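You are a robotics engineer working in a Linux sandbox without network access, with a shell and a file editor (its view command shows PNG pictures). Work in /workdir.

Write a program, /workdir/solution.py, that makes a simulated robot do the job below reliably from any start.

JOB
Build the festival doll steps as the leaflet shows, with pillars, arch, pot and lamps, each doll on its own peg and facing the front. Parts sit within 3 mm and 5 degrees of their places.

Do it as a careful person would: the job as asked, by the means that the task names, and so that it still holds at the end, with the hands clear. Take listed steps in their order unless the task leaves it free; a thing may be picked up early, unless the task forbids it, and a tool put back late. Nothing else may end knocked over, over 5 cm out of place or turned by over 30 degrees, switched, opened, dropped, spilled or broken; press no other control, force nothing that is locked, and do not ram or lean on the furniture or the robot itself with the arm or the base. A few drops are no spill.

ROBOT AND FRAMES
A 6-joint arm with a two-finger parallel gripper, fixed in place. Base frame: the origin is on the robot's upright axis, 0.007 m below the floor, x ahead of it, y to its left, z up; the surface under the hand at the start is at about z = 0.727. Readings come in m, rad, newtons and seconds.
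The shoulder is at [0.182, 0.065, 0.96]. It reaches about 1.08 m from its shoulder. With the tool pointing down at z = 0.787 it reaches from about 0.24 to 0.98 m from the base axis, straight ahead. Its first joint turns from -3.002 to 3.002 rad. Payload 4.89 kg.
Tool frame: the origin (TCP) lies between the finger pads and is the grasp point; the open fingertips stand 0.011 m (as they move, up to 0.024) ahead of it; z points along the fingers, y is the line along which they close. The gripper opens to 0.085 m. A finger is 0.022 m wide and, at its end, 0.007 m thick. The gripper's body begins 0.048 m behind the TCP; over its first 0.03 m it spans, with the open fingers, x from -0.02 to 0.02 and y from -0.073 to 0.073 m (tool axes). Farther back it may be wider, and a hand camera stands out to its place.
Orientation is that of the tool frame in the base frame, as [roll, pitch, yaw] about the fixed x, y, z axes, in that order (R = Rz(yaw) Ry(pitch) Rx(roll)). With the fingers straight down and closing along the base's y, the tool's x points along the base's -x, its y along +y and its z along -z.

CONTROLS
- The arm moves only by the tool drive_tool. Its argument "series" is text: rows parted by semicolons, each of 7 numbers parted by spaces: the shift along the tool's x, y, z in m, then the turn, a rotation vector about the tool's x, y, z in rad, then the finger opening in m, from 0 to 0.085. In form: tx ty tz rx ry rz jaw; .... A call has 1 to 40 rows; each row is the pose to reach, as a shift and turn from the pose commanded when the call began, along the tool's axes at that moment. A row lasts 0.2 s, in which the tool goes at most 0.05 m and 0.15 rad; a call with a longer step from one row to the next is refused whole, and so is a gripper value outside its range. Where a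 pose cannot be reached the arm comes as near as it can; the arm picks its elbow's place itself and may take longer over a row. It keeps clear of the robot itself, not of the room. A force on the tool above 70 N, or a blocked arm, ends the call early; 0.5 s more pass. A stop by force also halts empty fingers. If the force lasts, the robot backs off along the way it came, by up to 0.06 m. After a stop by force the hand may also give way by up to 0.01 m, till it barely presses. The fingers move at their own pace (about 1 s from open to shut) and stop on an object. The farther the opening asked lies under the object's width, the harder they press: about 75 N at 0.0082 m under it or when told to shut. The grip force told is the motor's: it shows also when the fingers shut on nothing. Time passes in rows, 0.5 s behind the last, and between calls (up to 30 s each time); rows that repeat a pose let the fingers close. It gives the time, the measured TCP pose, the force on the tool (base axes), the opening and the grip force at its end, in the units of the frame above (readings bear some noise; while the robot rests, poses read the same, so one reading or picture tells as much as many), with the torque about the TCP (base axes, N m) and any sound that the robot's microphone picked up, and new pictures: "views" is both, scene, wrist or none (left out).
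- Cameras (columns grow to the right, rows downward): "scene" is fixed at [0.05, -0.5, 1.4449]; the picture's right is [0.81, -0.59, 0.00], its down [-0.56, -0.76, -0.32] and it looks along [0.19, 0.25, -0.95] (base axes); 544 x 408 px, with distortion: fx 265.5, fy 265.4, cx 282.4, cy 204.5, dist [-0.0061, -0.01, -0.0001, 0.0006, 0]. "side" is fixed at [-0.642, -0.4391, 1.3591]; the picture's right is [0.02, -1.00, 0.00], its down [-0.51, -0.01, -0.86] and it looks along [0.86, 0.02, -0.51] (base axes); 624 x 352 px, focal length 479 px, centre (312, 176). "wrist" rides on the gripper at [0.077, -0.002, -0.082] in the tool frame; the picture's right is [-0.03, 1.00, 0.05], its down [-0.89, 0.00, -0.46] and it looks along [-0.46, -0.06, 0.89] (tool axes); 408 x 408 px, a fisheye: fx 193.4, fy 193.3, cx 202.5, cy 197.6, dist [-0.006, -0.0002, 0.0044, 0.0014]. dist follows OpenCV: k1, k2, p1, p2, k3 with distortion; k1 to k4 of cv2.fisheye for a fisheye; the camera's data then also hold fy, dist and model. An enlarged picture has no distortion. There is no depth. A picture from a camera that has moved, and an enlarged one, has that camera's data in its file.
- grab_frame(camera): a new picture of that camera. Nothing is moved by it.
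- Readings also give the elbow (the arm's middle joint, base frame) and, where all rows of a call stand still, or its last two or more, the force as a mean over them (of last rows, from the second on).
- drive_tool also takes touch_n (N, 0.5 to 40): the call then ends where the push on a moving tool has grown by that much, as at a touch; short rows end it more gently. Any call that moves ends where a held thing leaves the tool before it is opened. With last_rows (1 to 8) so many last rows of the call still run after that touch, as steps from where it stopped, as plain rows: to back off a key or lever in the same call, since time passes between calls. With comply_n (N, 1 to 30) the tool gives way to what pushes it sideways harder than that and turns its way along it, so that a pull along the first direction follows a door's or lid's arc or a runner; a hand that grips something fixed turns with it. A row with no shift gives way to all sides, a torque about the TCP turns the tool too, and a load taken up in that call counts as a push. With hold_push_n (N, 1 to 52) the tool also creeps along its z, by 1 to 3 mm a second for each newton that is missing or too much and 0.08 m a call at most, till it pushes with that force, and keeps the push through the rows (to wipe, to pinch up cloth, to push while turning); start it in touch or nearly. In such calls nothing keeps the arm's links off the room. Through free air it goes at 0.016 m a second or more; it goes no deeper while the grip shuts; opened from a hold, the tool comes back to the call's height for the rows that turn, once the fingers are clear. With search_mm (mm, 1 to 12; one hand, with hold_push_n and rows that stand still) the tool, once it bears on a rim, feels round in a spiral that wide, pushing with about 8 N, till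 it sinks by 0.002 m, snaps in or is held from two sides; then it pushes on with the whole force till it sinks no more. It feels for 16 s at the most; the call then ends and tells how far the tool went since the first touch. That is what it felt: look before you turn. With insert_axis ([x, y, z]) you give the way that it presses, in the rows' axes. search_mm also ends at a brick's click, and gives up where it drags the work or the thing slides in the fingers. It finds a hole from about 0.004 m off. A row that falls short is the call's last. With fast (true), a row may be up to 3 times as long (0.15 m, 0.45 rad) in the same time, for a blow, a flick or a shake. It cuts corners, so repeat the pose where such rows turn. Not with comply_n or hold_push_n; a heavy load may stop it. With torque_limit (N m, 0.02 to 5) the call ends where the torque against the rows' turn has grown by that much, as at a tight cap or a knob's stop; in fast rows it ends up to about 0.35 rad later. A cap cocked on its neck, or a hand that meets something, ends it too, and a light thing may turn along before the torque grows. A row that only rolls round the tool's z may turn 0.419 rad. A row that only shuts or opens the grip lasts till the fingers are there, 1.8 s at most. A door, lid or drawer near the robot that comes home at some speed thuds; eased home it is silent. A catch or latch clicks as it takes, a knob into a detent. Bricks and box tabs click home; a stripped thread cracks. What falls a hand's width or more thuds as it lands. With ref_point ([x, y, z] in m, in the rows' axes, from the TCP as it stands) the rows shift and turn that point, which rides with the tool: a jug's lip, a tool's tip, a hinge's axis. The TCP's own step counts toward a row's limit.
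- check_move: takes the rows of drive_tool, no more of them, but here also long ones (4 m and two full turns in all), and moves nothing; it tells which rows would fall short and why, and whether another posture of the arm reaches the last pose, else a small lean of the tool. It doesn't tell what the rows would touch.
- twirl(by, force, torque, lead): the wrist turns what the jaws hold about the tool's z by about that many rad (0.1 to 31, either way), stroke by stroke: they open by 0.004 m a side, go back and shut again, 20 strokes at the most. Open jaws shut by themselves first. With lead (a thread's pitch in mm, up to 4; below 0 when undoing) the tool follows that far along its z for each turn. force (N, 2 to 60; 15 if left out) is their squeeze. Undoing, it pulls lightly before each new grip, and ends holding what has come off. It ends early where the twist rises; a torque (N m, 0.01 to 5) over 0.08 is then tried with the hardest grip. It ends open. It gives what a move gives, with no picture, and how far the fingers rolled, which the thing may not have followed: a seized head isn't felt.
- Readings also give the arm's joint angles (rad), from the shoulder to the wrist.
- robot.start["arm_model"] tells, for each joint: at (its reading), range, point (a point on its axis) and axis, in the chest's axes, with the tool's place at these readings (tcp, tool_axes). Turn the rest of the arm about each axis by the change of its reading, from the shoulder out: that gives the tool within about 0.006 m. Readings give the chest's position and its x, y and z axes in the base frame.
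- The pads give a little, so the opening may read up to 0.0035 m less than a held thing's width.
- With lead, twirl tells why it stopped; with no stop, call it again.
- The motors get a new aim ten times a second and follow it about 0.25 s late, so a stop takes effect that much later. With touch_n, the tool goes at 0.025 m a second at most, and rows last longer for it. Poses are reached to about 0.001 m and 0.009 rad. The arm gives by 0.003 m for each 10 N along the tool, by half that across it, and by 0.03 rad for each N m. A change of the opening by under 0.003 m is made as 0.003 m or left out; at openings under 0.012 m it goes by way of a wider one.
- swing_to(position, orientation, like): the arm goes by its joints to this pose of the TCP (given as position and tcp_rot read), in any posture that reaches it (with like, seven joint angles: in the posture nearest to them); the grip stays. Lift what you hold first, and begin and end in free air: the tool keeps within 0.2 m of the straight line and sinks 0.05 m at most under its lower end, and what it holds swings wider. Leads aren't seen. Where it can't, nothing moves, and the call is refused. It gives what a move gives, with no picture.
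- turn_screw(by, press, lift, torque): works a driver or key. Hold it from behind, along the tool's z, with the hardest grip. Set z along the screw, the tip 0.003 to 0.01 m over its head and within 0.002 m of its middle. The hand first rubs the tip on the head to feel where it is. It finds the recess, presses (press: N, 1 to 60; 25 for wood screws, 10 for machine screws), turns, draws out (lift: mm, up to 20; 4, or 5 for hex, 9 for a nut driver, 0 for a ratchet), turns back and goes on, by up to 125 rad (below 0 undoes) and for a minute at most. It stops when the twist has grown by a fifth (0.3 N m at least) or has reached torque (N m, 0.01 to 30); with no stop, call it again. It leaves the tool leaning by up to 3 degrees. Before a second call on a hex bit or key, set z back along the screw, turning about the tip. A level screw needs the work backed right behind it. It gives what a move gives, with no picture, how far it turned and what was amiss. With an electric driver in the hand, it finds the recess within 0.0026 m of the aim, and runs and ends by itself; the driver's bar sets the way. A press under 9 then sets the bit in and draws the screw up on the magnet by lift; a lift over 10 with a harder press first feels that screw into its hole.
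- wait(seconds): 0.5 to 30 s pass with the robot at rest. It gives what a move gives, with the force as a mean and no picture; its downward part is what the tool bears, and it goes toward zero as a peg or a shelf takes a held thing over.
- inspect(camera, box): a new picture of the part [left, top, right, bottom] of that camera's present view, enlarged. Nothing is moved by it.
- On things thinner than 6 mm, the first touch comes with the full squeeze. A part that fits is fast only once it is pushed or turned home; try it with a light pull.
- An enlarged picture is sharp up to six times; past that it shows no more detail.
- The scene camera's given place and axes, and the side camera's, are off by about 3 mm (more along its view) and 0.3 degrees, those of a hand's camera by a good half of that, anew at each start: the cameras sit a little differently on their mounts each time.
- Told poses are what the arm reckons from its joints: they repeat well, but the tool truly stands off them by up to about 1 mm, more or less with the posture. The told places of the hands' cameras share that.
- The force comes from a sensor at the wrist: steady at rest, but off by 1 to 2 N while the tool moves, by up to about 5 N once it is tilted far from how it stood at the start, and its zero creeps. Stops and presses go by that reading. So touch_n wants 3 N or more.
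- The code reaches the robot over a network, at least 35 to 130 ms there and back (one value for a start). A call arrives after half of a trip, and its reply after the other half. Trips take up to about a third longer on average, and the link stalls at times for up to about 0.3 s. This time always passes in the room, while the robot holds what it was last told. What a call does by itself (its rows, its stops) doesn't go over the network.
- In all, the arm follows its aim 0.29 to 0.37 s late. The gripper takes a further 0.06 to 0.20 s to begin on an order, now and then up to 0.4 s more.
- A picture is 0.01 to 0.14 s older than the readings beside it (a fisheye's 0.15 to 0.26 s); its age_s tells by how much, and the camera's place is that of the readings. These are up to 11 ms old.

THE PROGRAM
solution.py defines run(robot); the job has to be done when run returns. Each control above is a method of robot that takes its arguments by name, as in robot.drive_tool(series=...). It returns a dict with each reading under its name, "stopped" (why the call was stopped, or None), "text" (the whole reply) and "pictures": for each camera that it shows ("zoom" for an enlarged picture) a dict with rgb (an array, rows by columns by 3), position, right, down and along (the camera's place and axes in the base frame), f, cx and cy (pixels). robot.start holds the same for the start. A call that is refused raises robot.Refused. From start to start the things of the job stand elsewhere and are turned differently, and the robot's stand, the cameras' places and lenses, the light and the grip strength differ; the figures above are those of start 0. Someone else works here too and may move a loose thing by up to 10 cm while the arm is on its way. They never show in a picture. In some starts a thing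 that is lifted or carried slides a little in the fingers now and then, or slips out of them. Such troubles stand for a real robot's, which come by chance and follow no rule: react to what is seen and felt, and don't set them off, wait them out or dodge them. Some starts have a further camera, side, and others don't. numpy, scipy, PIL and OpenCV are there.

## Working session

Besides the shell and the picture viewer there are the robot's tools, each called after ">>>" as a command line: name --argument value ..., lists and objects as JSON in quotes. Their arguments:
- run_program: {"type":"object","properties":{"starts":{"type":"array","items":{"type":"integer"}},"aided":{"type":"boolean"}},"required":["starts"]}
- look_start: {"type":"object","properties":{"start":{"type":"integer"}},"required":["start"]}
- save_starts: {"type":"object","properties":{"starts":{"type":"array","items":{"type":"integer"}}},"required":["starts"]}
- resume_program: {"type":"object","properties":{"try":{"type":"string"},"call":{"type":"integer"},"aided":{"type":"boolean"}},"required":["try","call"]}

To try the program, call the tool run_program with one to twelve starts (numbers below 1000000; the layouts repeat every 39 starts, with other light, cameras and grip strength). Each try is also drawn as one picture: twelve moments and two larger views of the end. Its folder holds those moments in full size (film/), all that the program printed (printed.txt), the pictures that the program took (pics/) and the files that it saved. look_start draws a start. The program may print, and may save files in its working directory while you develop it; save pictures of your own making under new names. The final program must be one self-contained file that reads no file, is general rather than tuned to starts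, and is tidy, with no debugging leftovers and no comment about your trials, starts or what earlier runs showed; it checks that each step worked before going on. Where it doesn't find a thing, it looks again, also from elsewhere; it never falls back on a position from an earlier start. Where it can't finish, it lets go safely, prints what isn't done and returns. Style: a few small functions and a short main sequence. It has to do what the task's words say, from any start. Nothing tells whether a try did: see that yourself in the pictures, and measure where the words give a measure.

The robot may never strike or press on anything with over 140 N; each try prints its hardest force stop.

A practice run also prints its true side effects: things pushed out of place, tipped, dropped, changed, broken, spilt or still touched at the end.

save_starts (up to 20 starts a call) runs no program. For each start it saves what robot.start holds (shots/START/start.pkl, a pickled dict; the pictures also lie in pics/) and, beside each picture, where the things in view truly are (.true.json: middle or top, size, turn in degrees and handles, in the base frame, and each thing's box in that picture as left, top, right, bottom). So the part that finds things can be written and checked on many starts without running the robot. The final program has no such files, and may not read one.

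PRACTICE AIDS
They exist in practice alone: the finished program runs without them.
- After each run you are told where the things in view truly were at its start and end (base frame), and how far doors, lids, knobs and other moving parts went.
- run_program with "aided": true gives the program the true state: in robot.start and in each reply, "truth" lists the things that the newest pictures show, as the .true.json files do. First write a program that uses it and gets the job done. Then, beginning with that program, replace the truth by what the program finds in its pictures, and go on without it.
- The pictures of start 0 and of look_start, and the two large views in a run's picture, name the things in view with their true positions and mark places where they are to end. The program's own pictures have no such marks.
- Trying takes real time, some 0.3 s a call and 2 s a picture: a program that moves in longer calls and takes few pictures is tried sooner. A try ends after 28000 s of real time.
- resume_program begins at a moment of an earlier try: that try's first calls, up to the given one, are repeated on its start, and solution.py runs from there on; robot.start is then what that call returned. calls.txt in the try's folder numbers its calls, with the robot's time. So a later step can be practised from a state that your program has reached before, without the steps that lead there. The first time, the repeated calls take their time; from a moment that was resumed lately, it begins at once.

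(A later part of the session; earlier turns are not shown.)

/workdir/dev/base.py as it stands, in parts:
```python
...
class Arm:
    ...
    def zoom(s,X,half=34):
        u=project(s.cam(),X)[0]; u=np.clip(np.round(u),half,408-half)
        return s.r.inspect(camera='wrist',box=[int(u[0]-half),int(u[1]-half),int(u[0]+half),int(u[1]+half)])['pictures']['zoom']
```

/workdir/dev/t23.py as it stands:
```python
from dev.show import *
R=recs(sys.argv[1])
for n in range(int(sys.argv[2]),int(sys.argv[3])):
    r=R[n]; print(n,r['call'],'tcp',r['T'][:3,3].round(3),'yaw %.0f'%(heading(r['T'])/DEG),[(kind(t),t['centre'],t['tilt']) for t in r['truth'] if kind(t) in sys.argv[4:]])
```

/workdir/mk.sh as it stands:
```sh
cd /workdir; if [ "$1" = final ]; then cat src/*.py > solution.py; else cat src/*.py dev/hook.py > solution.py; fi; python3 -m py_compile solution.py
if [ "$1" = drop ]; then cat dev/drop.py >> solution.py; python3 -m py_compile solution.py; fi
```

>>> run_program --starts '[222,223,224,225,226,227,228,229,230,231,232,233]'

```text
start 222: the program ran to its end; ended at 1228 s after 796 calls; force stops 0; side effects: none; picture: runs/040_start222/film.png
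truly, at the start (base frame, m): doll steps plinth middle [0.366, -0.321, 0.738], turned -142.0 degrees; white stepped side middle [0.528, -0.236, 0.797], turned 40.0 degrees; white stepped side middle [0.565, -0.205, 0.797], turned 40.0 degrees; red tread middle [0.092, -0.353, 0.741], turned 42.0 degrees; red tread middle [0.124, -0.412, 0.741], turned 40.0 degrees; red tread middle [0.172, -0.469, 0.741], turned -149.0 degrees; gold pillar middle [0.425, -0.14, 0.772], turned -80.0 degrees; gold pillar middle [0.457, -0.062, 0.772], turned 173.0 degrees; green arch middle [0.236, -0.529, 0.747], turned 25.0 degrees; white doll middle [0.675, -0.085, 0.749], turned 179.0 degrees; orange doll middle [0.595, -0.137, 0.752], turned 128.0 degrees; purple doll middle [0.625, -0.012, 0.749], turned -66.0 degrees; blue doll middle [0.635, -0.197, 0.754], turned 80.0 degrees; pink doll middle [0.506, 0.034, 0.753], turned -159.0 degrees; yellow doll middle [0.629, -0.09, 0.754], turned -162.0 degrees; red doll middle [0.511, -0.099, 0.758], turned 52.0 degrees
truly, at the end (base frame, m): doll steps plinth middle [0.367, -0.321, 0.738], turned -142.0 degrees; white stepped side middle [0.306, -0.391, 0.803], turned -142.0 degrees; white stepped side middle [0.449, -0.278, 0.803], turned -142.0 degrees; red tread middle [0.377, -0.335, 0.818], turned 38.0 degrees; red tread middle [0.407, -0.373, 0.857], turned 39.0 degrees; red tread middle [0.348, -0.297, 0.78], turned -142.0 degrees; gold pillar middle [0.336, -0.43, 0.904], turned -112.0 degrees; gold pillar middle [0.478, -0.316, 0.904], turned 152.0 degrees; green arch middle [0.407, -0.374, 0.964], turned 38.0 degrees; white doll middle [0.389, -0.264, 0.804], turned -142.0 degrees; orange doll middle [0.348, -0.296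, 0.807], turned -142.0 degrees; purple doll middle [0.305, -0.33, 0.804], turned -142.0 degrees; blue doll middle [0.419, -0.301, 0.848], turned -142.0 degrees; pink doll middle [0.378, -0.335, 0.847], turned -142.0 degrees; yellow doll middle [0.336, -0.367, 0.848], turned -141.0 degrees; red doll middle [0.448, -0.339, 0.89], turned -141.0 degrees
The doll steps are built.

start 223: the program ran to its end; ended at 517 s after 375 calls; force stops 0; side effects: golu tread1 was dropped, not set down; picture: runs/040_start223/film.png
truly, at the start (base frame, m): doll steps plinth middle [0.317, -0.295, 0.735], turned -136.0 degrees; white stepped side middle [0.453, -0.213, 0.794], turned 47.0 degrees; white stepped side middle [0.486, -0.179, 0.794], turned 47.0 degrees; red tread middle [0.036, -0.377, 0.739], turned 50.0 degrees; red tread middle [0.081, -0.434, 0.739], turned -126.0 degrees; red tread middle [0.138, -0.469, 0.739], turned -131.0 degrees; gold pillar middle [0.347, -0.115, 0.769], turned 43.0 degrees; gold pillar middle [0.358, -0.061, 0.769], turned 103.0 degrees; green arch middle [0.208, -0.534, 0.744], turned 71.0 degrees; white doll middle [0.49, -0.127, 0.746], turned 172.0 degrees; orange doll middle [0.5, -0.078, 0.749], turned 20.0 degrees; purple doll middle [0.558, -0.023, 0.746], turned -26.0 degrees; blue doll middle [0.387, -0.011, 0.751], turned 115.0 degrees; pink doll middle [0.404, 0.047, 0.75], turned -55.0 degrees; yellow doll middle [0.409, -0.052, 0.751], turned -149.0 degrees; red doll middle [0.444, 0.062, 0.755], turned 26.0 degrees
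truly, at the end (base frame, m): doll steps plinth middle [0.317, -0.295, 0.735], turned -136.0 degrees; white stepped side middle [0.393, -0.244, 0.799], turned -136.0 degrees; white stepped side middle [0.265, -0.37, 0.799], turned -136.0 degrees; red tread middle [0.297, -0.273, 0.777], turned 45.0 degrees; red tread middle [0.131, -0.354, 0.736], turned -126.0 degrees; red tread middle [0.138, -0.469, 0.739], turned -131.0 degrees; gold pillar middle [0.347, -0.115, 0.769], turned 43.0 degrees; gold pillar middle [0.358, -0.061, 0.769], turned 103.0 degrees; green arch middle [0.208, -0.534, 0.744], turned 71.0 degrees; orange doll middle [0.5, -0.078, 0.749], turned 20.0 degrees; purple doll middle [0.559, -0.023, 0.746], turned -26.0 degrees; blue doll middle [0.387, -0.011, 0.751], turned 115.0 degrees; pink doll middle [0.404, 0.047, 0.75], turned -55.0 degrees; yellow doll middle [0.409, -0.052, 0.751], turned -149.0 degrees; red doll middle [0.444, 0.062, 0.755], turned 26.0 degrees; silver toy pot middle [0.504, 0.03, 0.752], turned -113.0 degrees
Trying again: the arm fell short of its goal
Trying again: the arm fell short of its goal
Trying again: the part slipped out of the fingers
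Trying again: there is no room to take the tread
Trying again: there is no room to take the tread
Not finished: there is no room to take the tread. Not in place: tread, tread, arch, pillar, pillar, lamp, lamp, pot, red, green, blue, yellow, pink, orange, white, purple

start 224: the program ran to its end; ended at 1156 s after 748 calls; force stops 0; side effects: none; picture: runs/040_start224/film.png
truly, at the start (base frame, m): doll steps plinth middle [0.422, -0.281, 0.742], turned -144.0 degrees; white stepped side middle [0.558, -0.205, 0.802], turned 45.0 degrees; white stepped side middle [0.593, -0.17, 0.802], turned 45.0 degrees; red tread middle [0.106, -0.363, 0.745], turned 47.0 degrees; red tread middle [0.158, -0.419, 0.745], turned 44.0 degrees; red tread middle [0.22, -0.455, 0.745], turned -135.0 degrees; gold pillar middle [0.425, -0.1, 0.776], turned -148.0 degrees; gold pillar middle [0.435, -0.045, 0.776], turned -112.0 degrees; green arch middle [0.304, -0.528, 0.751], turned 29.0 degrees; white doll middle [0.608, 0.029, 0.753], turned -77.0 degrees; orange doll middle [0.512, 0.063, 0.756], turned -38.0 degrees; purple doll middle [0.701, -0.14, 0.753], turned -32.0 degrees; blue doll middle [0.542, -0.023, 0.758], turned -118.0 degrees; pink doll middle [0.686, -0.021, 0.757], turned -64.0 degrees; yellow doll middle [0.558, 0.064, 0.758], turned -24.0 degrees; red doll middle [0.635, -0.085, 0.762], turned -83.0 degrees
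truly, at the end (base frame, m): doll steps plinth middle [0.422, -0.281, 0.742], turned -144.0 degrees; white stepped side middle [0.507, -0.24, 0.808], turned -144.0 degrees; white stepped side middle [0.356, -0.35, 0.808], turned -144.0 degrees; red tread middle [0.403, -0.256, 0.785], turned 36.0 degrees; red tread middle [0.461, -0.335, 0.863], turned 36.0 degrees; red tread middle [0.432, -0.296, 0.824], turned -144.0 degrees; gold pillar middle [0.386, -0.39, 0.912], turned -178.0 degrees; gold pillar middle [0.537, -0.28, 0.912], turned -132.0 degrees; green arch middle [0.461, -0.336, 0.973], turned 36.0 degrees; white doll middle [0.446, -0.225, 0.81], turned -144.0 degrees; orange doll middle [0.403, -0.257, 0.813], turned -144.0 degrees; purple doll middle [0.359, -0.288, 0.81], turned -144.0 degrees; blue doll middle [0.476, -0.264, 0.854], turned -143.0 degrees; pink doll middle [0.432, -0.296, 0.853], turned -144.0 degrees; yellow doll middle [0.388, -0.328, 0.854], turned -143.0 degrees; red doll middle [0.505, -0.304, 0.897], turned -143.0 degrees
The doll steps are built.

start 225: the program ran to its end; ended at 1182 s after 740 calls; force stops 0; side effects: none; picture: runs/040_start225/film.png
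truly, at the start (base frame, m): doll steps plinth middle [0.43, -0.34, 0.748], turned -144.0 degrees; white stepped side middle [0.59, -0.277, 0.805], turned 42.0 degrees; white stepped side middle [0.625, -0.246, 0.805], turned 42.0 degrees; red tread middle [0.176, -0.39, 0.751], turned 49.0 degrees; red tread middle [0.217, -0.446, 0.751], turned 52.0 degrees; red tread middle [0.266, -0.528, 0.751], turned 35.0 degrees; gold pillar middle [0.475, -0.159, 0.78], turned 38.0 degrees; gold pillar middle [0.493, -0.124, 0.78], turned -99.0 degrees; green arch middle [0.341, -0.573, 0.757], turned 42.0 degrees; white doll middle [0.714, -0.264, 0.758], turned 92.0 degrees; orange doll middle [0.634, -0.108, 0.761], turned 100.0 degrees; purple doll middle [0.717, -0.143, 0.758], turned 139.0 degrees; blue doll middle [0.687, -0.172, 0.763], turned 73.0 degrees; pink doll middle [0.661, -0.076, 0.762], turned -162.0 degrees; yellow doll middle [0.614, -0.01, 0.763], turned 47.0 degrees; red doll middle [0.561, -0.014, 0.767], turned 25.0 degrees
truly, at the end (base frame, m): doll steps plinth middle [0.429, -0.34, 0.748], turned -144.0 degrees; white stepped side middle [0.368, -0.405, 0.811], turned -144.0 degrees; white stepped side middle [0.51, -0.301, 0.811], turned -144.0 degrees; red tread middle [0.439, -0.353, 0.825], turned 36.0 degrees; red tread middle [0.466, -0.39, 0.862], turned 36.0 degrees; red tread middle [0.412, -0.316, 0.788], turned 36.0 degrees; gold pillar middle [0.395, -0.442, 0.908], turned 12.0 degrees; gold pillar middle [0.537, -0.338, 0.908], turned -85.0 degrees; green arch middle [0.466, -0.39, 0.966], turned 36.0 degrees; white doll middle [0.453, -0.286, 0.812], turned -143.0 degrees; orange doll middle [0.412, -0.316, 0.815], turned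 -143.0 degrees; purple doll middle [0.371, -0.345, 0.812], turned -144.0 degrees; blue doll middle [0.48, -0.323, 0.854], turned -143.0 degrees; pink doll middle [0.439, -0.353, 0.853], turned -144.0 degrees; yellow doll middle [0.397, -0.383, 0.854], turned -143.0 degrees; red doll middle [0.508, -0.36, 0.895], turned -144.0 degrees
The doll steps are built.

start 226: the program ran to its end; ended at 1327 s after 881 calls; force stops 0; side effects: none; picture: runs/040_start226/film.png
truly, at the start (base frame, m): doll steps plinth middle [0.428, -0.087, 0.739], turned -90.0 degrees; white stepped side middle [0.506, 0.066, 0.799], turned 84.0 degrees; white stepped side middle [0.51, 0.114, 0.799], turned 84.0 degrees; red tread middle [0.266, -0.325, 0.743], turned 82.0 degrees; red tread middle [0.342, -0.329, 0.743], turned 87.0 degrees; red tread middle [0.418, -0.347, 0.743], turned 84.0 degrees; gold pillar middle [0.34, 0.085, 0.773], turned -57.0 degrees; gold pillar middle [0.325, 0.118, 0.773], turned 91.0 degrees; green arch middle [0.5, -0.38, 0.749], turned -78.0 degrees; white doll middle [0.421, 0.271, 0.75], turned 64.0 degrees; orange doll middle [0.501, 0.28, 0.753], turned 147.0 degrees; purple doll middle [0.571, 0.229, 0.75], turned 24.0 degrees; blue doll middle [0.492, 0.239, 0.755], turned -67.0 degrees; pink doll middle [0.551, 0.185, 0.754], turned 110.0 degrees; yellow doll middle [0.324, 0.226, 0.755], turned -16.0 degrees; red doll middle [0.316, 0.183, 0.759], turned 9.0 degrees
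truly, at the end (base frame, m): doll steps plinth middle [0.428, -0.087, 0.739], turned -90.0 degrees; white stepped side middle [0.444, -0.179, 0.805], turned -90.0 degrees; white stepped side middle [0.445, 0.005, 0.805], turned -90.0 degrees; red tread middle [0.397, -0.087, 0.782], turned 90.0 degrees; red tread middle [0.493, -0.088, 0.859], turned 90.0 degrees; red tread middle [0.444, -0.087, 0.82], turned 90.0 degrees; gold pillar middle [0.494, 0.005, 0.907], turned -51.0 degrees; gold pillar middle [0.493, -0.179, 0.907], turned 57.0 degrees; green arch middle [0.493, -0.088, 0.968], turned -90.0 degrees; white doll middle [0.397, -0.033, 0.806], turned -91.0 degrees; orange doll middle [0.397, -0.087, 0.809], turned -90.0 degrees; purple doll middle [0.396, -0.14, 0.806], turned -89.0 degrees; blue doll middle [0.445, -0.033, 0.85], turned -90.0 degrees; pink doll middle [0.445, -0.087, 0.849], turned -90.0 degrees; yellow doll middle [0.445, -0.14, 0.85], turned -90.0 degrees; red doll middle [0.493, -0.034, 0.893], turned -90.0 degrees
Trying again: the part slipped out of the fingers
The doll steps are built.

start 227: the program ran to its end; ended at 1235 s after 791 calls; force stops 0; side effects: none; picture: runs/040_start227/film.png
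truly, at the start (base frame, m): doll steps plinth middle [0.444, -0.243, 0.749], turned -125.0 degrees; white stepped side middle [0.592, -0.171, 0.807], turned 49.0 degrees; white stepped side middle [0.623, -0.135, 0.807], turned 49.0 degrees; red tread middle [0.161, -0.359, 0.753], turned 51.0 degrees; red tread middle [0.255, -0.402, 0.753], turned 61.0 degrees; red tread middle [0.302, -0.459, 0.753], turned 64.0 degrees; gold pillar middle [0.476, -0.087, 0.783], turned -175.0 degrees; gold pillar middle [0.463, -0.013, 0.783], turned 116.0 degrees; green arch middle [0.354, -0.51, 0.759], turned 49.0 degrees; white doll middle [0.644, -0.1, 0.76], turned 100.0 degrees; orange doll middle [0.529, 0.088, 0.763], turned -6.0 degrees; purple doll middle [0.633, 0.034, 0.76], turned 48.0 degrees; blue doll middle [0.687, 0.017, 0.765], turned 37.0 degrees; pink doll middle [0.663, -0.035, 0.764], turned 30.0 degrees; yellow doll middle [0.68, -0.141, 0.765], turned -7.0 degrees; red doll middle [0.542, 0.011, 0.769], turned -68.0 degrees
truly, at the end (base frame, m): doll steps plinth middle [0.444, -0.243, 0.749], turned -125.0 degrees; white stepped side middle [0.509, -0.18, 0.813], turned -125.0 degrees; white stepped side middle [0.408, -0.326, 0.813], turned -125.0 degrees; red tread middle [0.459, -0.253, 0.828], turned 55.0 degrees; red tread middle [0.497, -0.28, 0.866], turned 55.0 degrees; red tread middle [0.42, -0.226, 0.791], turned 55.0 degrees; gold pillar middle [0.547, -0.206, 0.912], turned 179.0 degrees; gold pillar middle [0.446, -0.353, 0.912], turned 81.0 degrees; green arch middle [0.496, -0.279, 0.971], turned 55.0 degrees; white doll middle [0.449, -0.184, 0.814], turned -125.0 degrees; orange doll middle [0.42, -0.226, 0.817], turned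 -125.0 degrees; purple doll middle [0.39, -0.268, 0.814], turned -124.0 degrees; blue doll middle [0.488, -0.21, 0.857], turned -125.0 degrees; pink doll middle [0.459, -0.252, 0.856], turned -125.0 degrees; yellow doll middle [0.429, -0.295, 0.857], turned -124.0 degrees; red doll middle [0.526, -0.238, 0.898], turned -124.0 degrees
The doll steps are built.

start 228: the program ran to its end; ended at 1410 s after 870 calls; force stops 0; side effects: none; picture: runs/040_start228/film.png
truly, at the start (base frame, m): doll steps plinth middle [0.426, -0.236, 0.733], turned -136.0 degrees; white stepped side middle [0.578, -0.142, 0.793], turned 49.0 degrees; white stepped side middle [0.61, -0.106, 0.793], turned 49.0 degrees; red tread middle [0.15, -0.336, 0.737], turned 49.0 degrees; red tread middle [0.217, -0.39, 0.737], turned 52.0 degrees; red tread middle [0.265, -0.434, 0.737], turned 49.0 degrees; gold pillar middle [0.464, -0.025, 0.767], turned 160.0 degrees; gold pillar middle [0.478, 0.035, 0.767], turned -132.0 degrees; green arch middle [0.329, -0.512, 0.743], turned -129.0 degrees; white doll middle [0.594, 0.106, 0.744], turned 7.0 degrees; orange doll middle [0.701, 0.038, 0.747], turned 69.0 degrees; purple doll middle [0.624, -0.061, 0.744], turned 71.0 degrees; blue doll middle [0.538, 0.012, 0.749], turned 19.0 degrees; pink doll middle [0.674, -0.094, 0.748], turned -73.0 degrees; yellow doll middle [0.526, 0.119, 0.749], turned -156.0 degrees; red doll middle [0.578, 0.044, 0.753], turned 105.0 degrees
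truly, at the end (base frame, m): doll steps plinth middle [0.426, -0.236, 0.733], turned -136.0 degrees; white stepped side middle [0.504, -0.185, 0.799], turned -136.0 degrees; white stepped side middle [0.371, -0.312, 0.799], turned -136.0 degrees; red tread middle [0.404, -0.214, 0.776], turned 44.0 degrees; red tread middle [0.438, -0.248, 0.814], turned 44.0 degrees; red tread middle [0.472, -0.283, 0.853], turned 44.0 degrees; gold pillar middle [0.404, -0.347, 0.901], turned 116.0 degrees; gold pillar middle [0.538, -0.22, 0.901], turned -160.0 degrees; green arch middle [0.471, -0.283, 0.961], turned -136.0 degrees; white doll middle [0.443, -0.177, 0.8], turned -136.0 degrees; orange doll middle [0.404, -0.214, 0.803], turned -136.0 degrees; purple doll middle [0.366, -0.25, 0.8], turned -138.0 degrees; blue doll middle [0.477, -0.211, 0.844], turned -136.0 degrees; pink doll middle [0.438, -0.249, 0.843], turned -137.0 degrees; yellow doll middle [0.4, -0.284, 0.844], turned -136.0 degrees; red doll middle [0.51, -0.246, 0.887], turned -137.0 degrees
Trying again: the part slipped out of the fingers
Trying again: the part slipped out of the fingers
The doll steps are built.

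start 229: the program ran to its end; ended at 1440 s after 948 calls; force stops 8, the hardest at 102 N; side effects: none; picture: runs/040_start229/film.png
truly, at the start (base frame, m): doll steps plinth middle [0.388, -0.213, 0.733], turned -143.0 degrees; white stepped side middle [0.546, -0.16, 0.792], turned 43.0 degrees; white stepped side middle [0.581, -0.127, 0.792], turned 43.0 degrees; red tread middle [0.123, -0.303, 0.737], turned 45.0 degrees; red tread middle [0.155, -0.359, 0.737], turned 43.0 degrees; red tread middle [0.199, -0.416, 0.737], turned 36.0 degrees; gold pillar middle [0.444, -0.039, 0.767], turned -52.0 degrees; gold pillar middle [0.437, 0.011, 0.767], turned -26.0 degrees; green arch middle [0.247, -0.458, 0.743], turned -138.0 degrees; white doll middle [0.604, -0.081, 0.744], turned -128.0 degrees; orange doll middle [0.53, -0.023, 0.747], turned -125.0 degrees; purple doll middle [0.684, 0.007, 0.744], turned -6.0 degrees; blue doll middle [0.653, -0.119, 0.749], turned 31.0 degrees; pink doll middle [0.531, 0.077, 0.748], turned -113.0 degrees; yellow doll middle [0.573, 0.132, 0.749], turned -138.0 degrees; red doll middle [0.694, -0.112, 0.753], turned -25.0 degrees
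truly, at the end (base frame, m): doll steps plinth middle [0.388, -0.213, 0.733], turned -143.0 degrees; white stepped side middle [0.326, -0.282, 0.798], turned -143.0 degrees; white stepped side middle [0.471, -0.172, 0.798], turned -143.0 degrees; red tread middle [0.399, -0.228, 0.813], turned 37.0 degrees; red tread middle [0.427, -0.266, 0.852], turned -143.0 degrees; red tread middle [0.37, -0.189, 0.775], turned 37.0 degrees; gold pillar middle [0.355, -0.32, 0.899], turned -87.0 degrees; gold pillar middle [0.499, -0.211, 0.899], turned -51.0 degrees; green arch middle [0.428, -0.265, 0.959], turned -143.0 degrees; white doll middle [0.412, -0.157, 0.8], turned -143.0 degrees; orange doll middle [0.37, -0.189, 0.802], turned -143.0 degrees; purple doll middle [0.328, -0.221, 0.8], turned -143.0 degrees; blue doll middle [0.441, -0.197, 0.843], turned -143.0 degrees; pink doll middle [0.399, -0.228, 0.842], turned -142.0 degrees; yellow doll middle [0.357, -0.26, 0.843], turned -143.0 degrees; red doll middle [0.469, -0.235, 0.885], turned -143.0 degrees
Trying again: the arm stopped: stopped in row 1: the force on the tool passed its limit at 102 N (the readings are from after the stop); the commanded pose is now the measured one
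Trying again: the arm stopped: stopped in row 1: the force on the tool passed its limit at 75 N (the readings are from after the stop); the commanded pose is now the measured one
While putting a part back: the arm stopped: stopped in row 1: the force on the tool passed its limit at 74 N (the readings are from after the stop); the commanded pose is now the measured one
The doll steps are built.

start 230: the program ran to its end; ended at 1426 s after 875 calls; force stops 0; side effects: none; picture: runs/040_start230/film.png
truly, at the start (base frame, m): doll steps plinth middle [0.426, -0.361, 0.734], turned -45.0 degrees; white stepped side middle [0.545, -0.267, 0.792], turned 49.0 degrees; white stepped side middle [0.575, -0.232, 0.792], turned 49.0 degrees; red tread middle [0.116, -0.45, 0.738], turned 54.0 degrees; red tread middle [0.183, -0.511, 0.738], turned 52.0 degrees; red tread middle [0.242, -0.547, 0.738], turned 49.0 degrees; gold pillar middle [0.406, -0.172, 0.767], turned -23.0 degrees; gold pillar middle [0.456, -0.108, 0.767], turned 169.0 degrees; green arch middle [0.297, -0.615, 0.743], turned -109.0 degrees; white doll middle [0.578, -0.164, 0.745], turned 67.0 degrees; orange doll middle [0.693, -0.169, 0.747], turned -95.0 degrees; purple doll middle [0.634, -0.092, 0.745], turned -145.0 degrees; blue doll middle [0.624, -0.155, 0.749], turned 58.0 degrees; pink doll middle [0.519, 0.027, 0.748], turned -23.0 degrees; yellow doll middle [0.646, -0.232, 0.749], turned 51.0 degrees; red doll middle [0.473, -0.027, 0.753], turned 98.0 degrees
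truly, at the end (base frame, m): doll steps plinth middle [0.426, -0.36, 0.734], turned -45.0 degrees; white stepped side middle [0.501, -0.411, 0.797], turned -45.0 degrees; white stepped side middle [0.376, -0.286, 0.797], turned -45.0 degrees; red tread middle [0.405, -0.381, 0.775], turned 135.0 degrees; red tread middle [0.472, -0.316, 0.849], turned 135.0 degrees; red tread middle [0.439, -0.349, 0.812], turned 135.0 degrees; gold pillar middle [0.408, -0.253, 0.896], turned -30.0 degrees; gold pillar middle [0.534, -0.378, 0.896], turned 151.0 degrees; green arch middle [0.471, -0.315, 0.954], turned -45.0 degrees; white doll middle [0.369, -0.344, 0.799], turned -46.0 degrees; orange doll middle [0.405, -0.38, 0.801], turned -44.0 degrees; purple doll middle [0.441, -0.416, 0.799], turned -45.0 degrees; blue doll middle [0.403, -0.313, 0.841], turned -44.0 degrees; pink doll middle [0.439, -0.348, 0.84], turned -45.0 degrees; yellow doll middle [0.475, -0.385, 0.841], turned -46.0 degrees; red doll middle [0.435, -0.28, 0.882], turned -44.0 degrees
Trying again: the part slipped out of the fingers
The doll steps are built.

start 231: the program ran to its end; ended at 1149 s after 752 calls; force stops 0; side effects: none; picture: runs/040_start231/film.png
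truly, at the start (base frame, m): doll steps plinth middle [0.285, -0.428, 0.735], turned -150.0 degrees; white stepped side middle [0.458, -0.364, 0.795], turned 41.0 degrees; white stepped side middle [0.495, -0.332, 0.795], turned 41.0 degrees; red tread middle [-0.001, -0.489, 0.739], turned 35.0 degrees; red tread middle [0.043, -0.555, 0.739], turned 40.0 degrees; red tread middle [0.091, -0.611, 0.739], turned 44.0 degrees; gold pillar middle [0.343, -0.254, 0.769], turned -93.0 degrees; gold pillar middle [0.384, -0.18, 0.769], turned 125.0 degrees; green arch middle [0.174, -0.655, 0.744], turned 22.0 degrees; white doll middle [0.515, -0.127, 0.746], turned 145.0 degrees; orange doll middle [0.494, -0.187, 0.749], turned -32.0 degrees; purple doll middle [0.475, -0.065, 0.746], turned 160.0 degrees; blue doll middle [0.625, -0.29, 0.751], turned 150.0 degrees; pink doll middle [0.583, -0.195, 0.75], turned 139.0 degrees; yellow doll middle [0.384, -0.134, 0.751], turned 168.0 degrees; red doll middle [0.419, -0.106, 0.755], turned 108.0 degrees
truly, at the end (base frame, m): doll steps plinth middle [0.285, -0.428, 0.735], turned -150.0 degrees; white stepped side middle [0.214, -0.489, 0.801], turned -150.0 degrees; white stepped side middle [0.373, -0.396, 0.801], turned -150.0 degrees; red tread middle [0.294, -0.442, 0.816], turned 30.0 degrees; red tread middle [0.269, -0.401, 0.777], turned 30.0 degrees; red tread middle [0.318, -0.484, 0.855], turned 30.0 degrees; gold pillar middle [0.398, -0.438, 0.903], turned -104.0 degrees; gold pillar middle [0.238, -0.53, 0.903], turned 83.0 degrees; green arch middle [0.318, -0.485, 0.964], turned 30.0 degrees; white doll middle [0.315, -0.374, 0.802], turned -150.0 degrees; orange doll middle [0.269, -0.401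, 0.805], turned -149.0 degrees; purple doll middle [0.223, -0.428, 0.802], turned -150.0 degrees; blue doll middle [0.34, -0.415, 0.846], turned -150.0 degrees; pink doll middle [0.294, -0.443, 0.845], turned -149.0 degrees; yellow doll middle [0.247, -0.468, 0.846], turned -149.0 degrees; red doll middle [0.363, -0.458, 0.889], turned -150.0 degrees
The doll steps are built.

start 232: the program ran to its end; ended at 1219 s after 823 calls; force stops 0; side effects: none; picture: runs/040_start232/film.png
truly, at the start (base frame, m): doll steps plinth middle [0.427, -0.023, 0.744], turned -86.0 degrees; white stepped side middle [0.493, 0.147, 0.803], turned 86.0 degrees; white stepped side middle [0.497, 0.194, 0.803], turned 86.0 degrees; red tread middle [0.268, -0.257, 0.748], turned 86.0 degrees; red tread middle [0.329, -0.269, 0.748], turned 87.0 degrees; red tread middle [0.408, -0.275, 0.748], turned -97.0 degrees; gold pillar middle [0.348, 0.142, 0.778], turned 138.0 degrees; gold pillar middle [0.331, 0.193, 0.778], turned -166.0 degrees; green arch middle [0.505, -0.296, 0.754], turned 101.0 degrees; white doll middle [0.392, 0.352, 0.755], turned -97.0 degrees; orange doll middle [0.486, 0.352, 0.758], turned 12.0 degrees; purple doll middle [0.449, 0.232, 0.755], turned 104.0 degrees; blue doll middle [0.305, 0.273, 0.76], turned 48.0 degrees; pink doll middle [0.295, 0.369, 0.759], turned 62.0 degrees; yellow doll middle [0.369, 0.32, 0.76], turned 126.0 degrees; red doll middle [0.453, 0.304, 0.764], turned -167.0 degrees
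truly, at the end (base frame, m): doll steps plinth middle [0.427, -0.023, 0.744], turned -86.0 degrees; white stepped side middle [0.438, 0.068, 0.809], turned -86.0 degrees; white stepped side middle [0.45, -0.113, 0.809], turned -86.0 degrees; red tread middle [0.443, -0.022, 0.824], turned 94.0 degrees; red tread middle [0.492, -0.02, 0.863], turned 94.0 degrees; red tread middle [0.397, -0.025, 0.786], turned -86.0 degrees; gold pillar middle [0.498, -0.109, 0.91], turned 96.0 degrees; gold pillar middle [0.485, 0.072, 0.91], turned 172.0 degrees; green arch middle [0.491, -0.019, 0.969], turned 94.0 degrees; white doll middle [0.394, 0.028, 0.811], turned -85.0 degrees; orange doll middle [0.397, -0.025, 0.813], turned -86.0 degrees; purple doll middle [0.401, -0.078, 0.811], turned -86.0 degrees; blue doll middle [0.439, 0.03, 0.854], turned -86.0 degrees; pink doll middle [0.443, -0.022, 0.853], turned -87.0 degrees; yellow doll middle [0.447, -0.075, 0.854], turned -86.0 degrees; red doll middle [0.489, 0.032, 0.896], turned -84.0 degrees
The doll steps are built.

start 233: the program ran to its end; ended at 1216 s after 781 calls; force stops 0; side effects: none; picture: runs/040_start233/film.png
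truly, at the start (base frame, m): doll steps plinth middle [0.468, -0.296, 0.742], turned -139.0 degrees; white stepped side middle [0.588, -0.206, 0.8], turned 53.0 degrees; white stepped side middle [0.616, -0.169, 0.8], turned 53.0 degrees; red tread middle [0.164, -0.424, 0.746], turned 47.0 degrees; red tread middle [0.23, -0.47, 0.746], turned 45.0 degrees; red tread middle [0.285, -0.52, 0.746], turned 38.0 degrees; gold pillar middle [0.459, -0.105, 0.775], turned 92.0 degrees; gold pillar middle [0.465, -0.069, 0.775], turned -166.0 degrees; green arch middle [0.378, -0.539, 0.751], turned -142.0 degrees; white doll middle [0.487, 0.011, 0.753], turned -32.0 degrees; orange doll middle [0.612, 0.024, 0.756], turned -82.0 degrees; purple doll middle [0.699, -0.041, 0.753], turned -66.0 degrees; blue doll middle [0.522, 0.061, 0.758], turned 125.0 degrees; pink doll middle [0.606, -0.031, 0.757], turned -31.0 degrees; yellow doll middle [0.669, -0.143, 0.758], turned 0.0 degrees; red doll middle [0.56, 0.08, 0.761], turned 62.0 degrees
truly, at the end (base frame, m): doll steps plinth middle [0.468, -0.296, 0.742], turned -139.0 degrees; white stepped side middle [0.411, -0.366, 0.806], turned -139.0 degrees; white stepped side middle [0.546, -0.25, 0.806], turned -139.0 degrees; red tread middle [0.448, -0.274, 0.783], turned 40.0 degrees; red tread middle [0.509, -0.344, 0.858], turned 40.0 degrees; red tread middle [0.478, -0.309, 0.821], turned 40.0 degrees; gold pillar middle [0.442, -0.402, 0.904], turned 62.0 degrees; gold pillar middle [0.577, -0.286, 0.904], turned -157.0 degrees; green arch middle [0.51, -0.344, 0.963], turned -139.0 degrees; white doll middle [0.487, -0.241, 0.807], turned -139.0 degrees; orange doll middle [0.448, -0.274, 0.81],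 turned -139.0 degrees; purple doll middle [0.409, -0.308, 0.807], turned -139.0 degrees; blue doll middle [0.517, -0.276, 0.849], turned -139.0 degrees; pink doll middle [0.478, -0.309, 0.848], turned -138.0 degrees; yellow doll middle [0.438, -0.342, 0.849], turned -139.0 degrees; red doll middle [0.548, -0.31, 0.891], turned -139.0 degrees
The doll steps are built.
```

```bash
cd /workdir; cp solution.py final_040.py; rm -rf src_040; cp -r src src_040; head -c 300 runs/040_start229/calls.txt; echo; grep -n -i -E "stop|force" runs/040_start229/calls.txt | cut -c1-200 | head; ls runs/040_start229 runs/040_start229/film | tr '\n' ' '; ls runs/040_start229/pics | head -8 | tr '\n' ' '
```

```text
1 0.1 s grab_frame
2 0.4 s check_move
3 5.3 s drive_tool
4 5.4 s inspect
5 5.5 s check_move
6 8.6 s drive_tool
7 8.7 s inspect
8 8.7 s check_move
9 11.9 s drive_tool
10 11.9 s inspect
11 12.0 s check_move
12 15.1 s drive_tool
13 15.2 s inspect
14 15.3 s check_move
15 18.6 s drive_tool
16 18.6 s insp
runs/040_start229: calls.txt film film.png pics printed.txt solution.py  runs/040_start229/film: 00_0s.png 01_32s.png 02_110s.png 03_160s.png 04_226s.png 05_359s.png 06_501s.png 07_769s.png 08_900s.png 09_1054s.png 10_1298s.png 11_1440s.png 000_scene.json 000_scene.png 000_side.json 000_side.png 000_wrist.json 000_wrist.png 001_scene.json 001_scene.png 
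```

```bash
cd /workdir && sh mk.sh
```

```text
(no output)
```

>>> run_program --starts '[223,229]' --aided true

```text
start 223: the program ran to its end; ended at 1304 s after 926 calls; force stops 0; side effects: none; picture: runs/041_start223/film.png
truly, at the start (base frame, m): doll steps plinth middle [0.317, -0.295, 0.735], turned -136.0 degrees; white stepped side middle [0.453, -0.213, 0.794], turned 47.0 degrees; white stepped side middle [0.486, -0.179, 0.794], turned 47.0 degrees; red tread middle [0.036, -0.377, 0.739], turned 50.0 degrees; red tread middle [0.081, -0.434, 0.739], turned -126.0 degrees; red tread middle [0.138, -0.469, 0.739], turned -131.0 degrees; gold pillar middle [0.347, -0.115, 0.769], turned 43.0 degrees; gold pillar middle [0.358, -0.061, 0.769], turned 103.0 degrees; green arch middle [0.208, -0.534, 0.744], turned 71.0 degrees; white doll middle [0.49, -0.127, 0.746], turned 172.0 degrees; orange doll middle [0.5, -0.078, 0.749], turned 20.0 degrees; purple doll middle [0.558, -0.023, 0.746], turned -26.0 degrees; blue doll middle [0.387, -0.011, 0.751], turned 115.0 degrees; pink doll middle [0.404, 0.047, 0.75], turned -55.0 degrees; yellow doll middle [0.409, -0.052, 0.751], turned -149.0 degrees; red doll middle [0.444, 0.062, 0.755], turned 26.0 degrees
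truly, at the end (base frame, m): doll steps plinth middle [0.317, -0.295, 0.735], turned -136.0 degrees; white stepped side middle [0.393, -0.244, 0.799], turned -136.0 degrees; white stepped side middle [0.265, -0.37, 0.799], turned -136.0 degrees; red tread middle [0.296, -0.273, 0.777], turned 44.0 degrees; red tread middle [0.33, -0.307, 0.814], turned -136.0 degrees; red tread middle [0.362, -0.34, 0.852], turned -136.0 degrees; gold pillar middle [0.298, -0.404, 0.899], turned 11.0 degrees; gold pillar middle [0.427, -0.278, 0.899], turned 91.0 degrees; green arch middle [0.362, -0.34, 0.958], turned 44.0 degrees; white doll middle [0.333, -0.236, 0.801], turned -135.0 degrees; orange doll middle [0.296, -0.273, 0.804], turned -136.0 degrees; purple doll middle [0.26, -0.309, 0.801], turned -135.0 degrees; blue doll middle [0.367, -0.27, 0.844], turned -136.0 degrees; pink doll middle [0.33, -0.307, 0.842], turned -136.0 degrees; yellow doll middle [0.292, -0.344, 0.844], turned -136.0 degrees; red doll middle [0.4, -0.304, 0.885], turned -136.0 degrees
Trying again: the arm fell short of its goal
Trying again: the purple is not in the fingers
Trying again: the purple is not where it was
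The doll steps are built.
real 1298 s, cpu 144 s, 210 views

start 229: the program ran to its end; ended at 1412 s after 964 calls; force stops 1, the hardest at 70 N; side effects: none; picture: runs/041_start229/film.png
truly, at the start (base frame, m): doll steps plinth middle [0.388, -0.213, 0.733], turned -143.0 degrees; white stepped side middle [0.546, -0.16, 0.792], turned 43.0 degrees; white stepped side middle [0.581, -0.127, 0.792], turned 43.0 degrees; red tread middle [0.123, -0.303, 0.737], turned 45.0 degrees; red tread middle [0.155, -0.359, 0.737], turned 43.0 degrees; red tread middle [0.199, -0.416, 0.737], turned 36.0 degrees; gold pillar middle [0.444, -0.039, 0.767], turned -52.0 degrees; gold pillar middle [0.437, 0.011, 0.767], turned -26.0 degrees; green arch middle [0.247, -0.458, 0.743], turned -138.0 degrees; white doll middle [0.604, -0.081, 0.744], turned -128.0 degrees; orange doll middle [0.53, -0.023, 0.747], turned -125.0 degrees; purple doll middle [0.684, 0.007, 0.744], turned -6.0 degrees; blue doll middle [0.653, -0.119, 0.749], turned 31.0 degrees; pink doll middle [0.531, 0.077, 0.748], turned -113.0 degrees; yellow doll middle [0.573, 0.132, 0.749], turned -138.0 degrees; red doll middle [0.694, -0.112, 0.753], turned -25.0 degrees
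truly, at the end (base frame, m): doll steps plinth middle [0.388, -0.213, 0.733], turned -143.0 degrees; white stepped side middle [0.326, -0.282, 0.798], turned -143.0 degrees; white stepped side middle [0.471, -0.173, 0.798], turned -143.0 degrees; red tread middle [0.399, -0.227, 0.813], turned 37.0 degrees; red tread middle [0.427, -0.265, 0.852], turned 37.0 degrees; red tread middle [0.37, -0.189, 0.775], turned -143.0 degrees; gold pillar middle [0.5, -0.211, 0.899], turned -67.0 degrees; gold pillar middle [0.355, -0.32, 0.899], turned -63.0 degrees; green arch middle [0.428, -0.265, 0.959], turned -143.0 degrees; white doll middle [0.412, -0.158, 0.8], turned -142.0 degrees; orange doll middle [0.37, -0.189, 0.802], turned -143.0 degrees; purple doll middle [0.328, -0.221, 0.8], turned -142.0 degrees; blue doll middle [0.441, -0.195, 0.843], turned -143.0 degrees; pink doll middle [0.4, -0.227, 0.842], turned -143.0 degrees; yellow doll middle [0.357, -0.259, 0.843], turned -143.0 degrees; red doll middle [0.469, -0.233, 0.885], turned -143.0 degrees
Trying again: there is no room to take the tread
Trying again: the part slipped out of the fingers
The doll steps are built.
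real 1453 s, cpu 152 s, 218 views
```

```bash
cd /workdir && cp final_040.py solution.py; for s in 223 229; do echo == $s; awk -F/ '$1<400' runs/041_start$s/log.txt | grep -E "PICK tread|TROUBLE|! drive|feel|SEARCH" | cut -c1-260; done; grep -B4 -A3 "passed its limit" runs/041_start229/log.txt | cut -c1-200
```

```text
== 223
132/216 PICK tread bring yaw -180 lean 30 [-25 -0 19] room 3.3
137/225   ! drive_tool {'out of reach, approached as far as the arm can': "row 8 (row 8: the arm would meet the robot's body; short by 0.005 m and 0.0 rad)"}
138/226   ! drive_tool {'out of reach, approached as far as the arm can': "row 1 (row 1: the arm would meet the robot's body; short by 0.009 m and 0.0 rad)"}
138/226 TROUBLE the arm fell short of its goal go<settle<pick<pick<bring
174/261 PICK tread bring yaw -180 lean 30 [-25 -0 19] room 3.3
208/309 PICK tread bring yaw -180 lean 20 [-4 -0 19] room 1.5
239/355 PICK tread bring yaw -180 lean -0 [0 -0 17] room 4.3
== 229
131/222 PICK tread bring yaw 0 lean -0 [0 0 17] room 4.0
210/280 TROUBLE there is no room to take the tread turn_aside<bring<put<build<run
247/323 PICK tread bring yaw 0 lean -0 [0 0 24] room 3.1
253/338   ! drive_tool {'stopped': 'stopped in row 3: the force on the tool passed its limit at 70 N (the readings are from after the stop); the commanded pose is now the measured one', 'stopped in row 3': 'the force on the tool passed its limit at 70 N
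256/344   ! drive_tool {'stopped': 'stopped in row 15: the held thing left the tool; the commanded pose is now the measured one', 'stopped in row 15': 'the held thing left the tool; the commanded pose is now the measured one'}
256/344 TROUBLE the part slipped out of the fingers drive<go<travel<insert<bring
275/370 SEARCH [54] tread[0.231 -0.250 0.746] tilt 0 m1.66
304/416 PICK tread bring yaw -180 lean -10 [21 -0 18] room 5.3
335/464 PICK tread bring yaw -180 lean -0 [0 -0 17] room 3.9
244/323   ! check_move {'would fall short': "row 1, 2, 3, 4 (row 1: the arm would meet the robot's body; short by 0.01 m and 0.017 rad; no clear posture reaches the last pose from here; it does with t
245/323   ! check_move {'would fall short': "row 24, 25, 26, 27 (row 24: the arm would meet the robot's body; short by 0.006 m and 0.122 rad; no clear posture reaches the last pose from here; it does 
247/323 PICK tread bring yaw 0 lean -0 [0 0 24] room 3.1
250/328   fit pick tread [53] q0.82 [-0.5 -0.6 -0.0][0.0 0.0 -0.0]
253/338   ! drive_tool {'stopped': 'stopped in row 3: the force on the tool passed its limit at 70 N (the readings are from after the stop); the commanded pose is now the measured one', 'stopped in ro
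254/340   width 48.1
256/344   ! drive_tool {'stopped': 'stopped in row 15: the held thing left the tool; the commanded pose is now the measured one', 'stopped in row 15': 'the held thing left the tool; the commanded pose
256/344 TROUBLE the part slipped out of the fingers drive<go<travel<insert<bring
```

```bash
cd /workdir && ./py dev/t23.py 041_start229 51 56 tread | cut -c1-220; python3 -m dev.show 041_start229 51n 52n 53n 54r; sed -n 248,256p runs/041_start229/calls.txt | tr '\n' ';'
```

```text
51 238 tcp [ 0.152 -0.254  0.894] yaw 57 [('tread', [0.123, -0.303, 0.737], 0), ('tread', [0.155, -0.359, 0.737], 0), ('tread', [0.369, -0.189, 0.775], 0)]
52 241 tcp [ 0.151 -0.254  0.897] yaw 57 [('tread', [0.123, -0.303, 0.737], 0), ('tread', [0.155, -0.359, 0.737], 0), ('tread', [0.369, -0.189, 0.775], 0)]
53 250 tcp [ 0.122 -0.302  0.846] yaw 45 [('tread', [0.123, -0.303, 0.737], 0), ('tread', [0.155, -0.359, 0.737], 0), ('tread', [0.369, -0.189, 0.775], 0)]
54 263 tcp [ 0.324 -0.215  0.986] yaw 42 [('tread', [0.231, -0.25, 0.746], 0), ('tread', [0.155, -0.358, 0.737], 0), ('tread', [0.37, -0.189, 0.775], 0)]
55 266 tcp [ 0.291 -0.196  0.986] yaw 77 [('tread', [0.231, -0.25, 0.746], 0), ('tread', [0.155, -0.358, 0.737], 0), ('tread', [0.37, -0.189, 0.775], 0)]
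248 325.4 s check_move;249 328.1 s drive_tool;250 328.1 s inspect;251 329.9 s drive_tool;252 335.5 s drive_tool;253 337.8 s drive_tool;254 340.2 s drive_tool;255 340.4 s check_move;256 344.0 s drive_tool;
```

View /workdir/v/a.png

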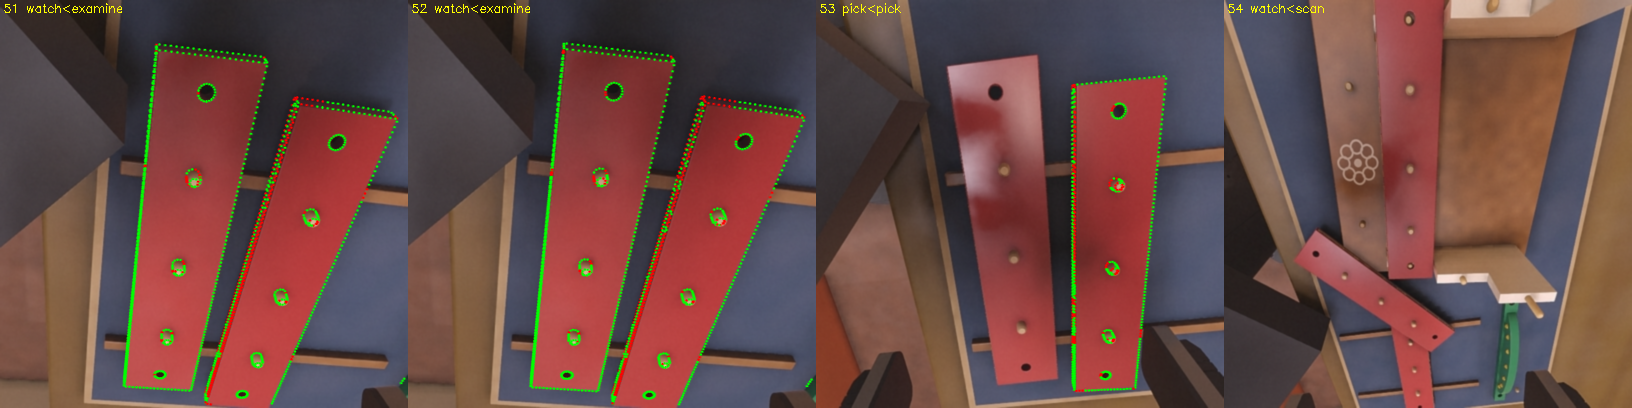

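```bash
cd /workdir && cat > solution.py <<'EOF'
def show(r): print({k:v for k,v in r.items() if k not in('pictures','text','truth','arm_model','chest axes','chest position','elbow') and v is not None})
def run(robot):
    show(robot.start)
    show(robot.drive_tool(series="0 0 0 0 0 0 0.0545; 0 0 0 0 0 0 0.0545",views="both"))
    show(robot.drive_tool(series="0 0 0 0 0 0 0.0365; 0 0 0 0 0 0 0.0365; 0 0 0 0 0 0 0.0365",views="both"))
    raise SystemExit("probe only")
EOF
```

```text
(no output)
```

>>> resume_program --try "041_start229" --call 252 --aided true

```text
start 229: the program crashed; ended at 339 s after 2 calls; force stops 0; side effects: golu tread0 is still touched; picture: runs/042_start229/film.png
truly, at the start (base frame, m): doll steps plinth middle [0.388, -0.213, 0.733], turned -143.0 degrees; white stepped side middle [0.546, -0.16, 0.792], turned 43.0 degrees; white stepped side middle [0.581, -0.127, 0.792], turned 43.0 degrees; red tread middle [0.123, -0.303, 0.737], turned 45.0 degrees; red tread middle [0.155, -0.359, 0.737], turned 43.0 degrees; red tread middle [0.199, -0.416, 0.737], turned 36.0 degrees; gold pillar middle [0.444, -0.039, 0.767], turned -52.0 degrees; gold pillar middle [0.437, 0.011, 0.767], turned -26.0 degrees; green arch middle [0.247, -0.458, 0.743], turned -138.0 degrees; white doll middle [0.604, -0.081, 0.744], turned -128.0 degrees; orange doll middle [0.53, -0.023, 0.747], turned -125.0 degrees; purple doll middle [0.684, 0.007, 0.744], turned -6.0 degrees; blue doll middle [0.653, -0.119, 0.749], turned 31.0 degrees; pink doll middle [0.531, 0.077, 0.748], turned -113.0 degrees; yellow doll middle [0.573, 0.132, 0.749], turned -138.0 degrees; red doll middle [0.694, -0.112, 0.753], turned -25.0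 degrees
truly, at the end (base frame, m): doll steps plinth middle [0.388, -0.213, 0.733], turned -143.0 degrees; white stepped side middle [0.325, -0.281, 0.798], turned -143.0 degrees; white stepped side middle [0.471, -0.172, 0.798], turned -143.0 degrees; red tread middle [0.123, -0.304, 0.738], turned 45.0 degrees; red tread middle [0.155, -0.359, 0.737], turned 43.0 degrees; red tread middle [0.369, -0.189, 0.775], turned -144.0 degrees; gold pillar middle [0.444, -0.039, 0.767], turned -52.0 degrees; gold pillar middle [0.437, 0.011, 0.767], turned -26.0 degrees; green arch middle [0.247, -0.458, 0.743], turned -138.0 degrees; white doll middle [0.604, -0.081, 0.744], turned -128.0 degrees; orange doll middle [0.53, -0.023, 0.747], turned -125.0 degrees; purple doll middle [0.684, 0.007, 0.744], turned -6.0 degrees; blue doll middle [0.653, -0.119, 0.749], turned 31.0 degrees; pink doll middle [0.531, 0.077, 0.748], turned -113.0 degrees; yellow doll middle [0.573, 0.132, 0.749], turned -138.0 degrees; red doll middle [0.694, -0.112, 0.753], turned -25.0 degrees
{'clock': 335.5, 'position': [0.1236, -0.303, 0.7528], 'tcp_rot': [3.121, -0.014, 0.78], 'ft_force': [0.1, 0.3, 0.4], 'torque': [-0.05, 0.0, 0.01], 'width': 0.0544, 'finger_force': 0.0, 'joint angles': [-1.834, 0.201, 0.0, 2.705, 2.904, 1.546, 0.527], "joints allow a turn about the tool's z of": [2.443, -3.491]}
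{'clock': 336.6, 'position': [0.1236, -0.3028, 0.7527], 'tcp_rot': [3.122, -0.014, 0.78], 'ft_force': [0.1, 0.5, 0.5], 'mean force': [0.15, 0.31, 0.37], 'torque': [-0.07, 0.01, 0.01], 'width': 0.0544, 'finger_force': 0.1, 'joint angles': [-1.834, 0.201, 0.0, 2.705, 2.904, 1.546, 0.527], "joints allow a turn about the tool's z of": [2.443, -3.491]}
{'clock': 338.5, 'position': [0.1237, -0.3028, 0.7531], 'tcp_rot': [3.121, -0.014, 0.782], 'ft_force': [-0.3, 0.9, 0.1], 'mean force': [0.26, 1.02, 2.32], 'torque': [-0.11, -0.08, 0.01], 'width': 0.046, 'finger_force': 76.7, 'joint angles': [-1.834, 0.199, 0.0, 2.705, 2.902, 1.546, 0.527], "joints allow a turn about the tool's z of": [2.443, -3.491]}
probe only
```

```bash
cd /workdir && cp final_040.py solution.py; cat runs/040_start229/pics/$(ls runs/040_start229/pics | grep json | sed -n 30p) | tr -d ' \n' | cut -c1-400; echo; cat > dev/seq.py <<'EOF'
import sys,glob,json,re
run,a,b=sys.argv[1],int(sys.argv[2]),int(sys.argv[3])
C=[l.split() for l in open(f'/workdir/runs/{run}/calls.txt')]
P=sorted(glob.glob(f'/workdir/runs/{run}/pics/*zoom.json'),key=lambda f:int(f.split('/')[-1].split('_')[0])); k=0; out=[]; t=0
for n,tt,_,name in C:
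    n=int(n); d=float(tt)-t; t=float(tt)
    if name=='inspect':
        j=json.load(open(P[k])); k+=1; s='L%d(%s)'%(n,' '.join('%.0f'%(100*x) for x in j['position']))
    else: s='' if name=='check_move' else '%.1f'%d
    if a<=n<=b and s: out.append(s)
print(' '.join(out))
EOF
python3 dev/seq.py 040_start229 120 440
```

```text
{"position":[0.3181,-0.149,1.0192],"right":[0.2524,0.9669,0.0384],"down":[0.738,-0.218,0.6387],"along":[0.6259,-0.1329,-0.7686],"f":574.5,"cx":182.3,"cy":256.5,"age_s":0.196}

3.1 L121(17 -26 102) 3.1 L124(5 -43 96) 3.1 L128(8 -32 96) 5.1 L133(27 -37 93) 2.0 5.9 2.8 2.3 4.2 L140(43 -14 91) 3.4 1.3 1.3 3.9 L145(44 -14 87) 2.7 1.8 2.6 L150(49 -10 100) 3.1 L153(39 -4 100) 3.5 L156(18 -16 96) 2.3 L159(18 -16 96) 6.5 L166(8 -35 94) 1.8 5.5 1.8 0.6 0.6 2.8 L174(8 -34 88) 3.0 3.5 1.5 1.8 1.3 1.3 1.3 6.6 L184(44 -6 106) 4.1 L187(41 -24 109) 4.1 L190(23 -25 106) 2.6 L193(32 -20 102) 3.2 L196(34 -9 102) 3.2 L199(20 -20 102) 3.2 L202(29 -13 102) 3.1 L205(21 -17 96) 2.3 L208(21 -17 96) 6.7 L214(8 -34 94) 1.7 5.6 2.4 0.6 0.8 1.2 0.6 2.3 L225(8 -34 88) 2.8 4.4 1.7 1.7 1.3 1.4 6.5 L234(44 -6 106) 4.1 L237(41 -24 109) 4.1 L240(24 -24 106) 2.5 L243(32 -20 102) 3.1 L246(34 -9 102) 3.1 L249(20 -20 102) 3.1 L252(29 -13 102) 3.1 L255(21 -17 96) 2.3 L258(21 -17 96) 2.7 L267(18 -25 93) 1.7 5.6 2.1 2.3 3.8 L274(46 -18 95) 3.4 1.3 1.3 3.8 L279(46 -18 92) 3.0 1.7 2.7 L284(52 -13 103) 3.1 L287(42 -7 103) 3.6 L290(18 -21 96) 2.6 L293(14 -21 96) 3.7 L298(22 -31 93) 2.0 5.9 1.9 2.3 5.3 1.7 L306(36 -31 100) 3.2 1.3 7.6 L310(36 -31 95) 2.9 1.7 2.5 L315(30 -36 107) 3.1 L318(27 -24 107) 4.1 L321(47 9 94) 3.1 L324(50 -3 93) 3.1 L329(54 8 93) 2.2 5.1 2.2 2.3 4.1 L336(38 -20 101) 3.1 1.3 3.6 L340(38 -20 97) 2.6 2.1 3.3 L345(33 -14 107) 3.1 L348(45 -11 107) 3.8 L351(72 4 94) 5.3 1.9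 L355(68 -27 94) 3.3 L360(62 -18 91) 2.2 5.0 2.1 2.3 4.9 L367(44 -13 99) 3.0 1.3 3.8 L371(44 -14 96) 2.6 2.1 3.3 L376(42 -9 107) 3.1 L379(33 -16 107) 3.6 L382(43 8 93) 3.1 L385(42 -4 93) 2.7 L390(49 3 93) 2.2 4.9 2.6 3.0 4.4 L397(34 -23 102) 3.0 1.3 1.3 3.4 L402(34 -23 98) 2.3 2.1 3.4 L407(29 -17 107) 3.1 L410(41 -15 107) 3.7 L413(46 16 95) 3.1 L416(34 13 95) 2.9 L421(36 4 94) 2.2 3.3 2.0 2.3 3.5 L428(44 -15 107) 2.9 1.3 1.4 5.5 L433(44 -16 102) 2.4 2.0 3.3 L438(39 -11 108) 3.1
```

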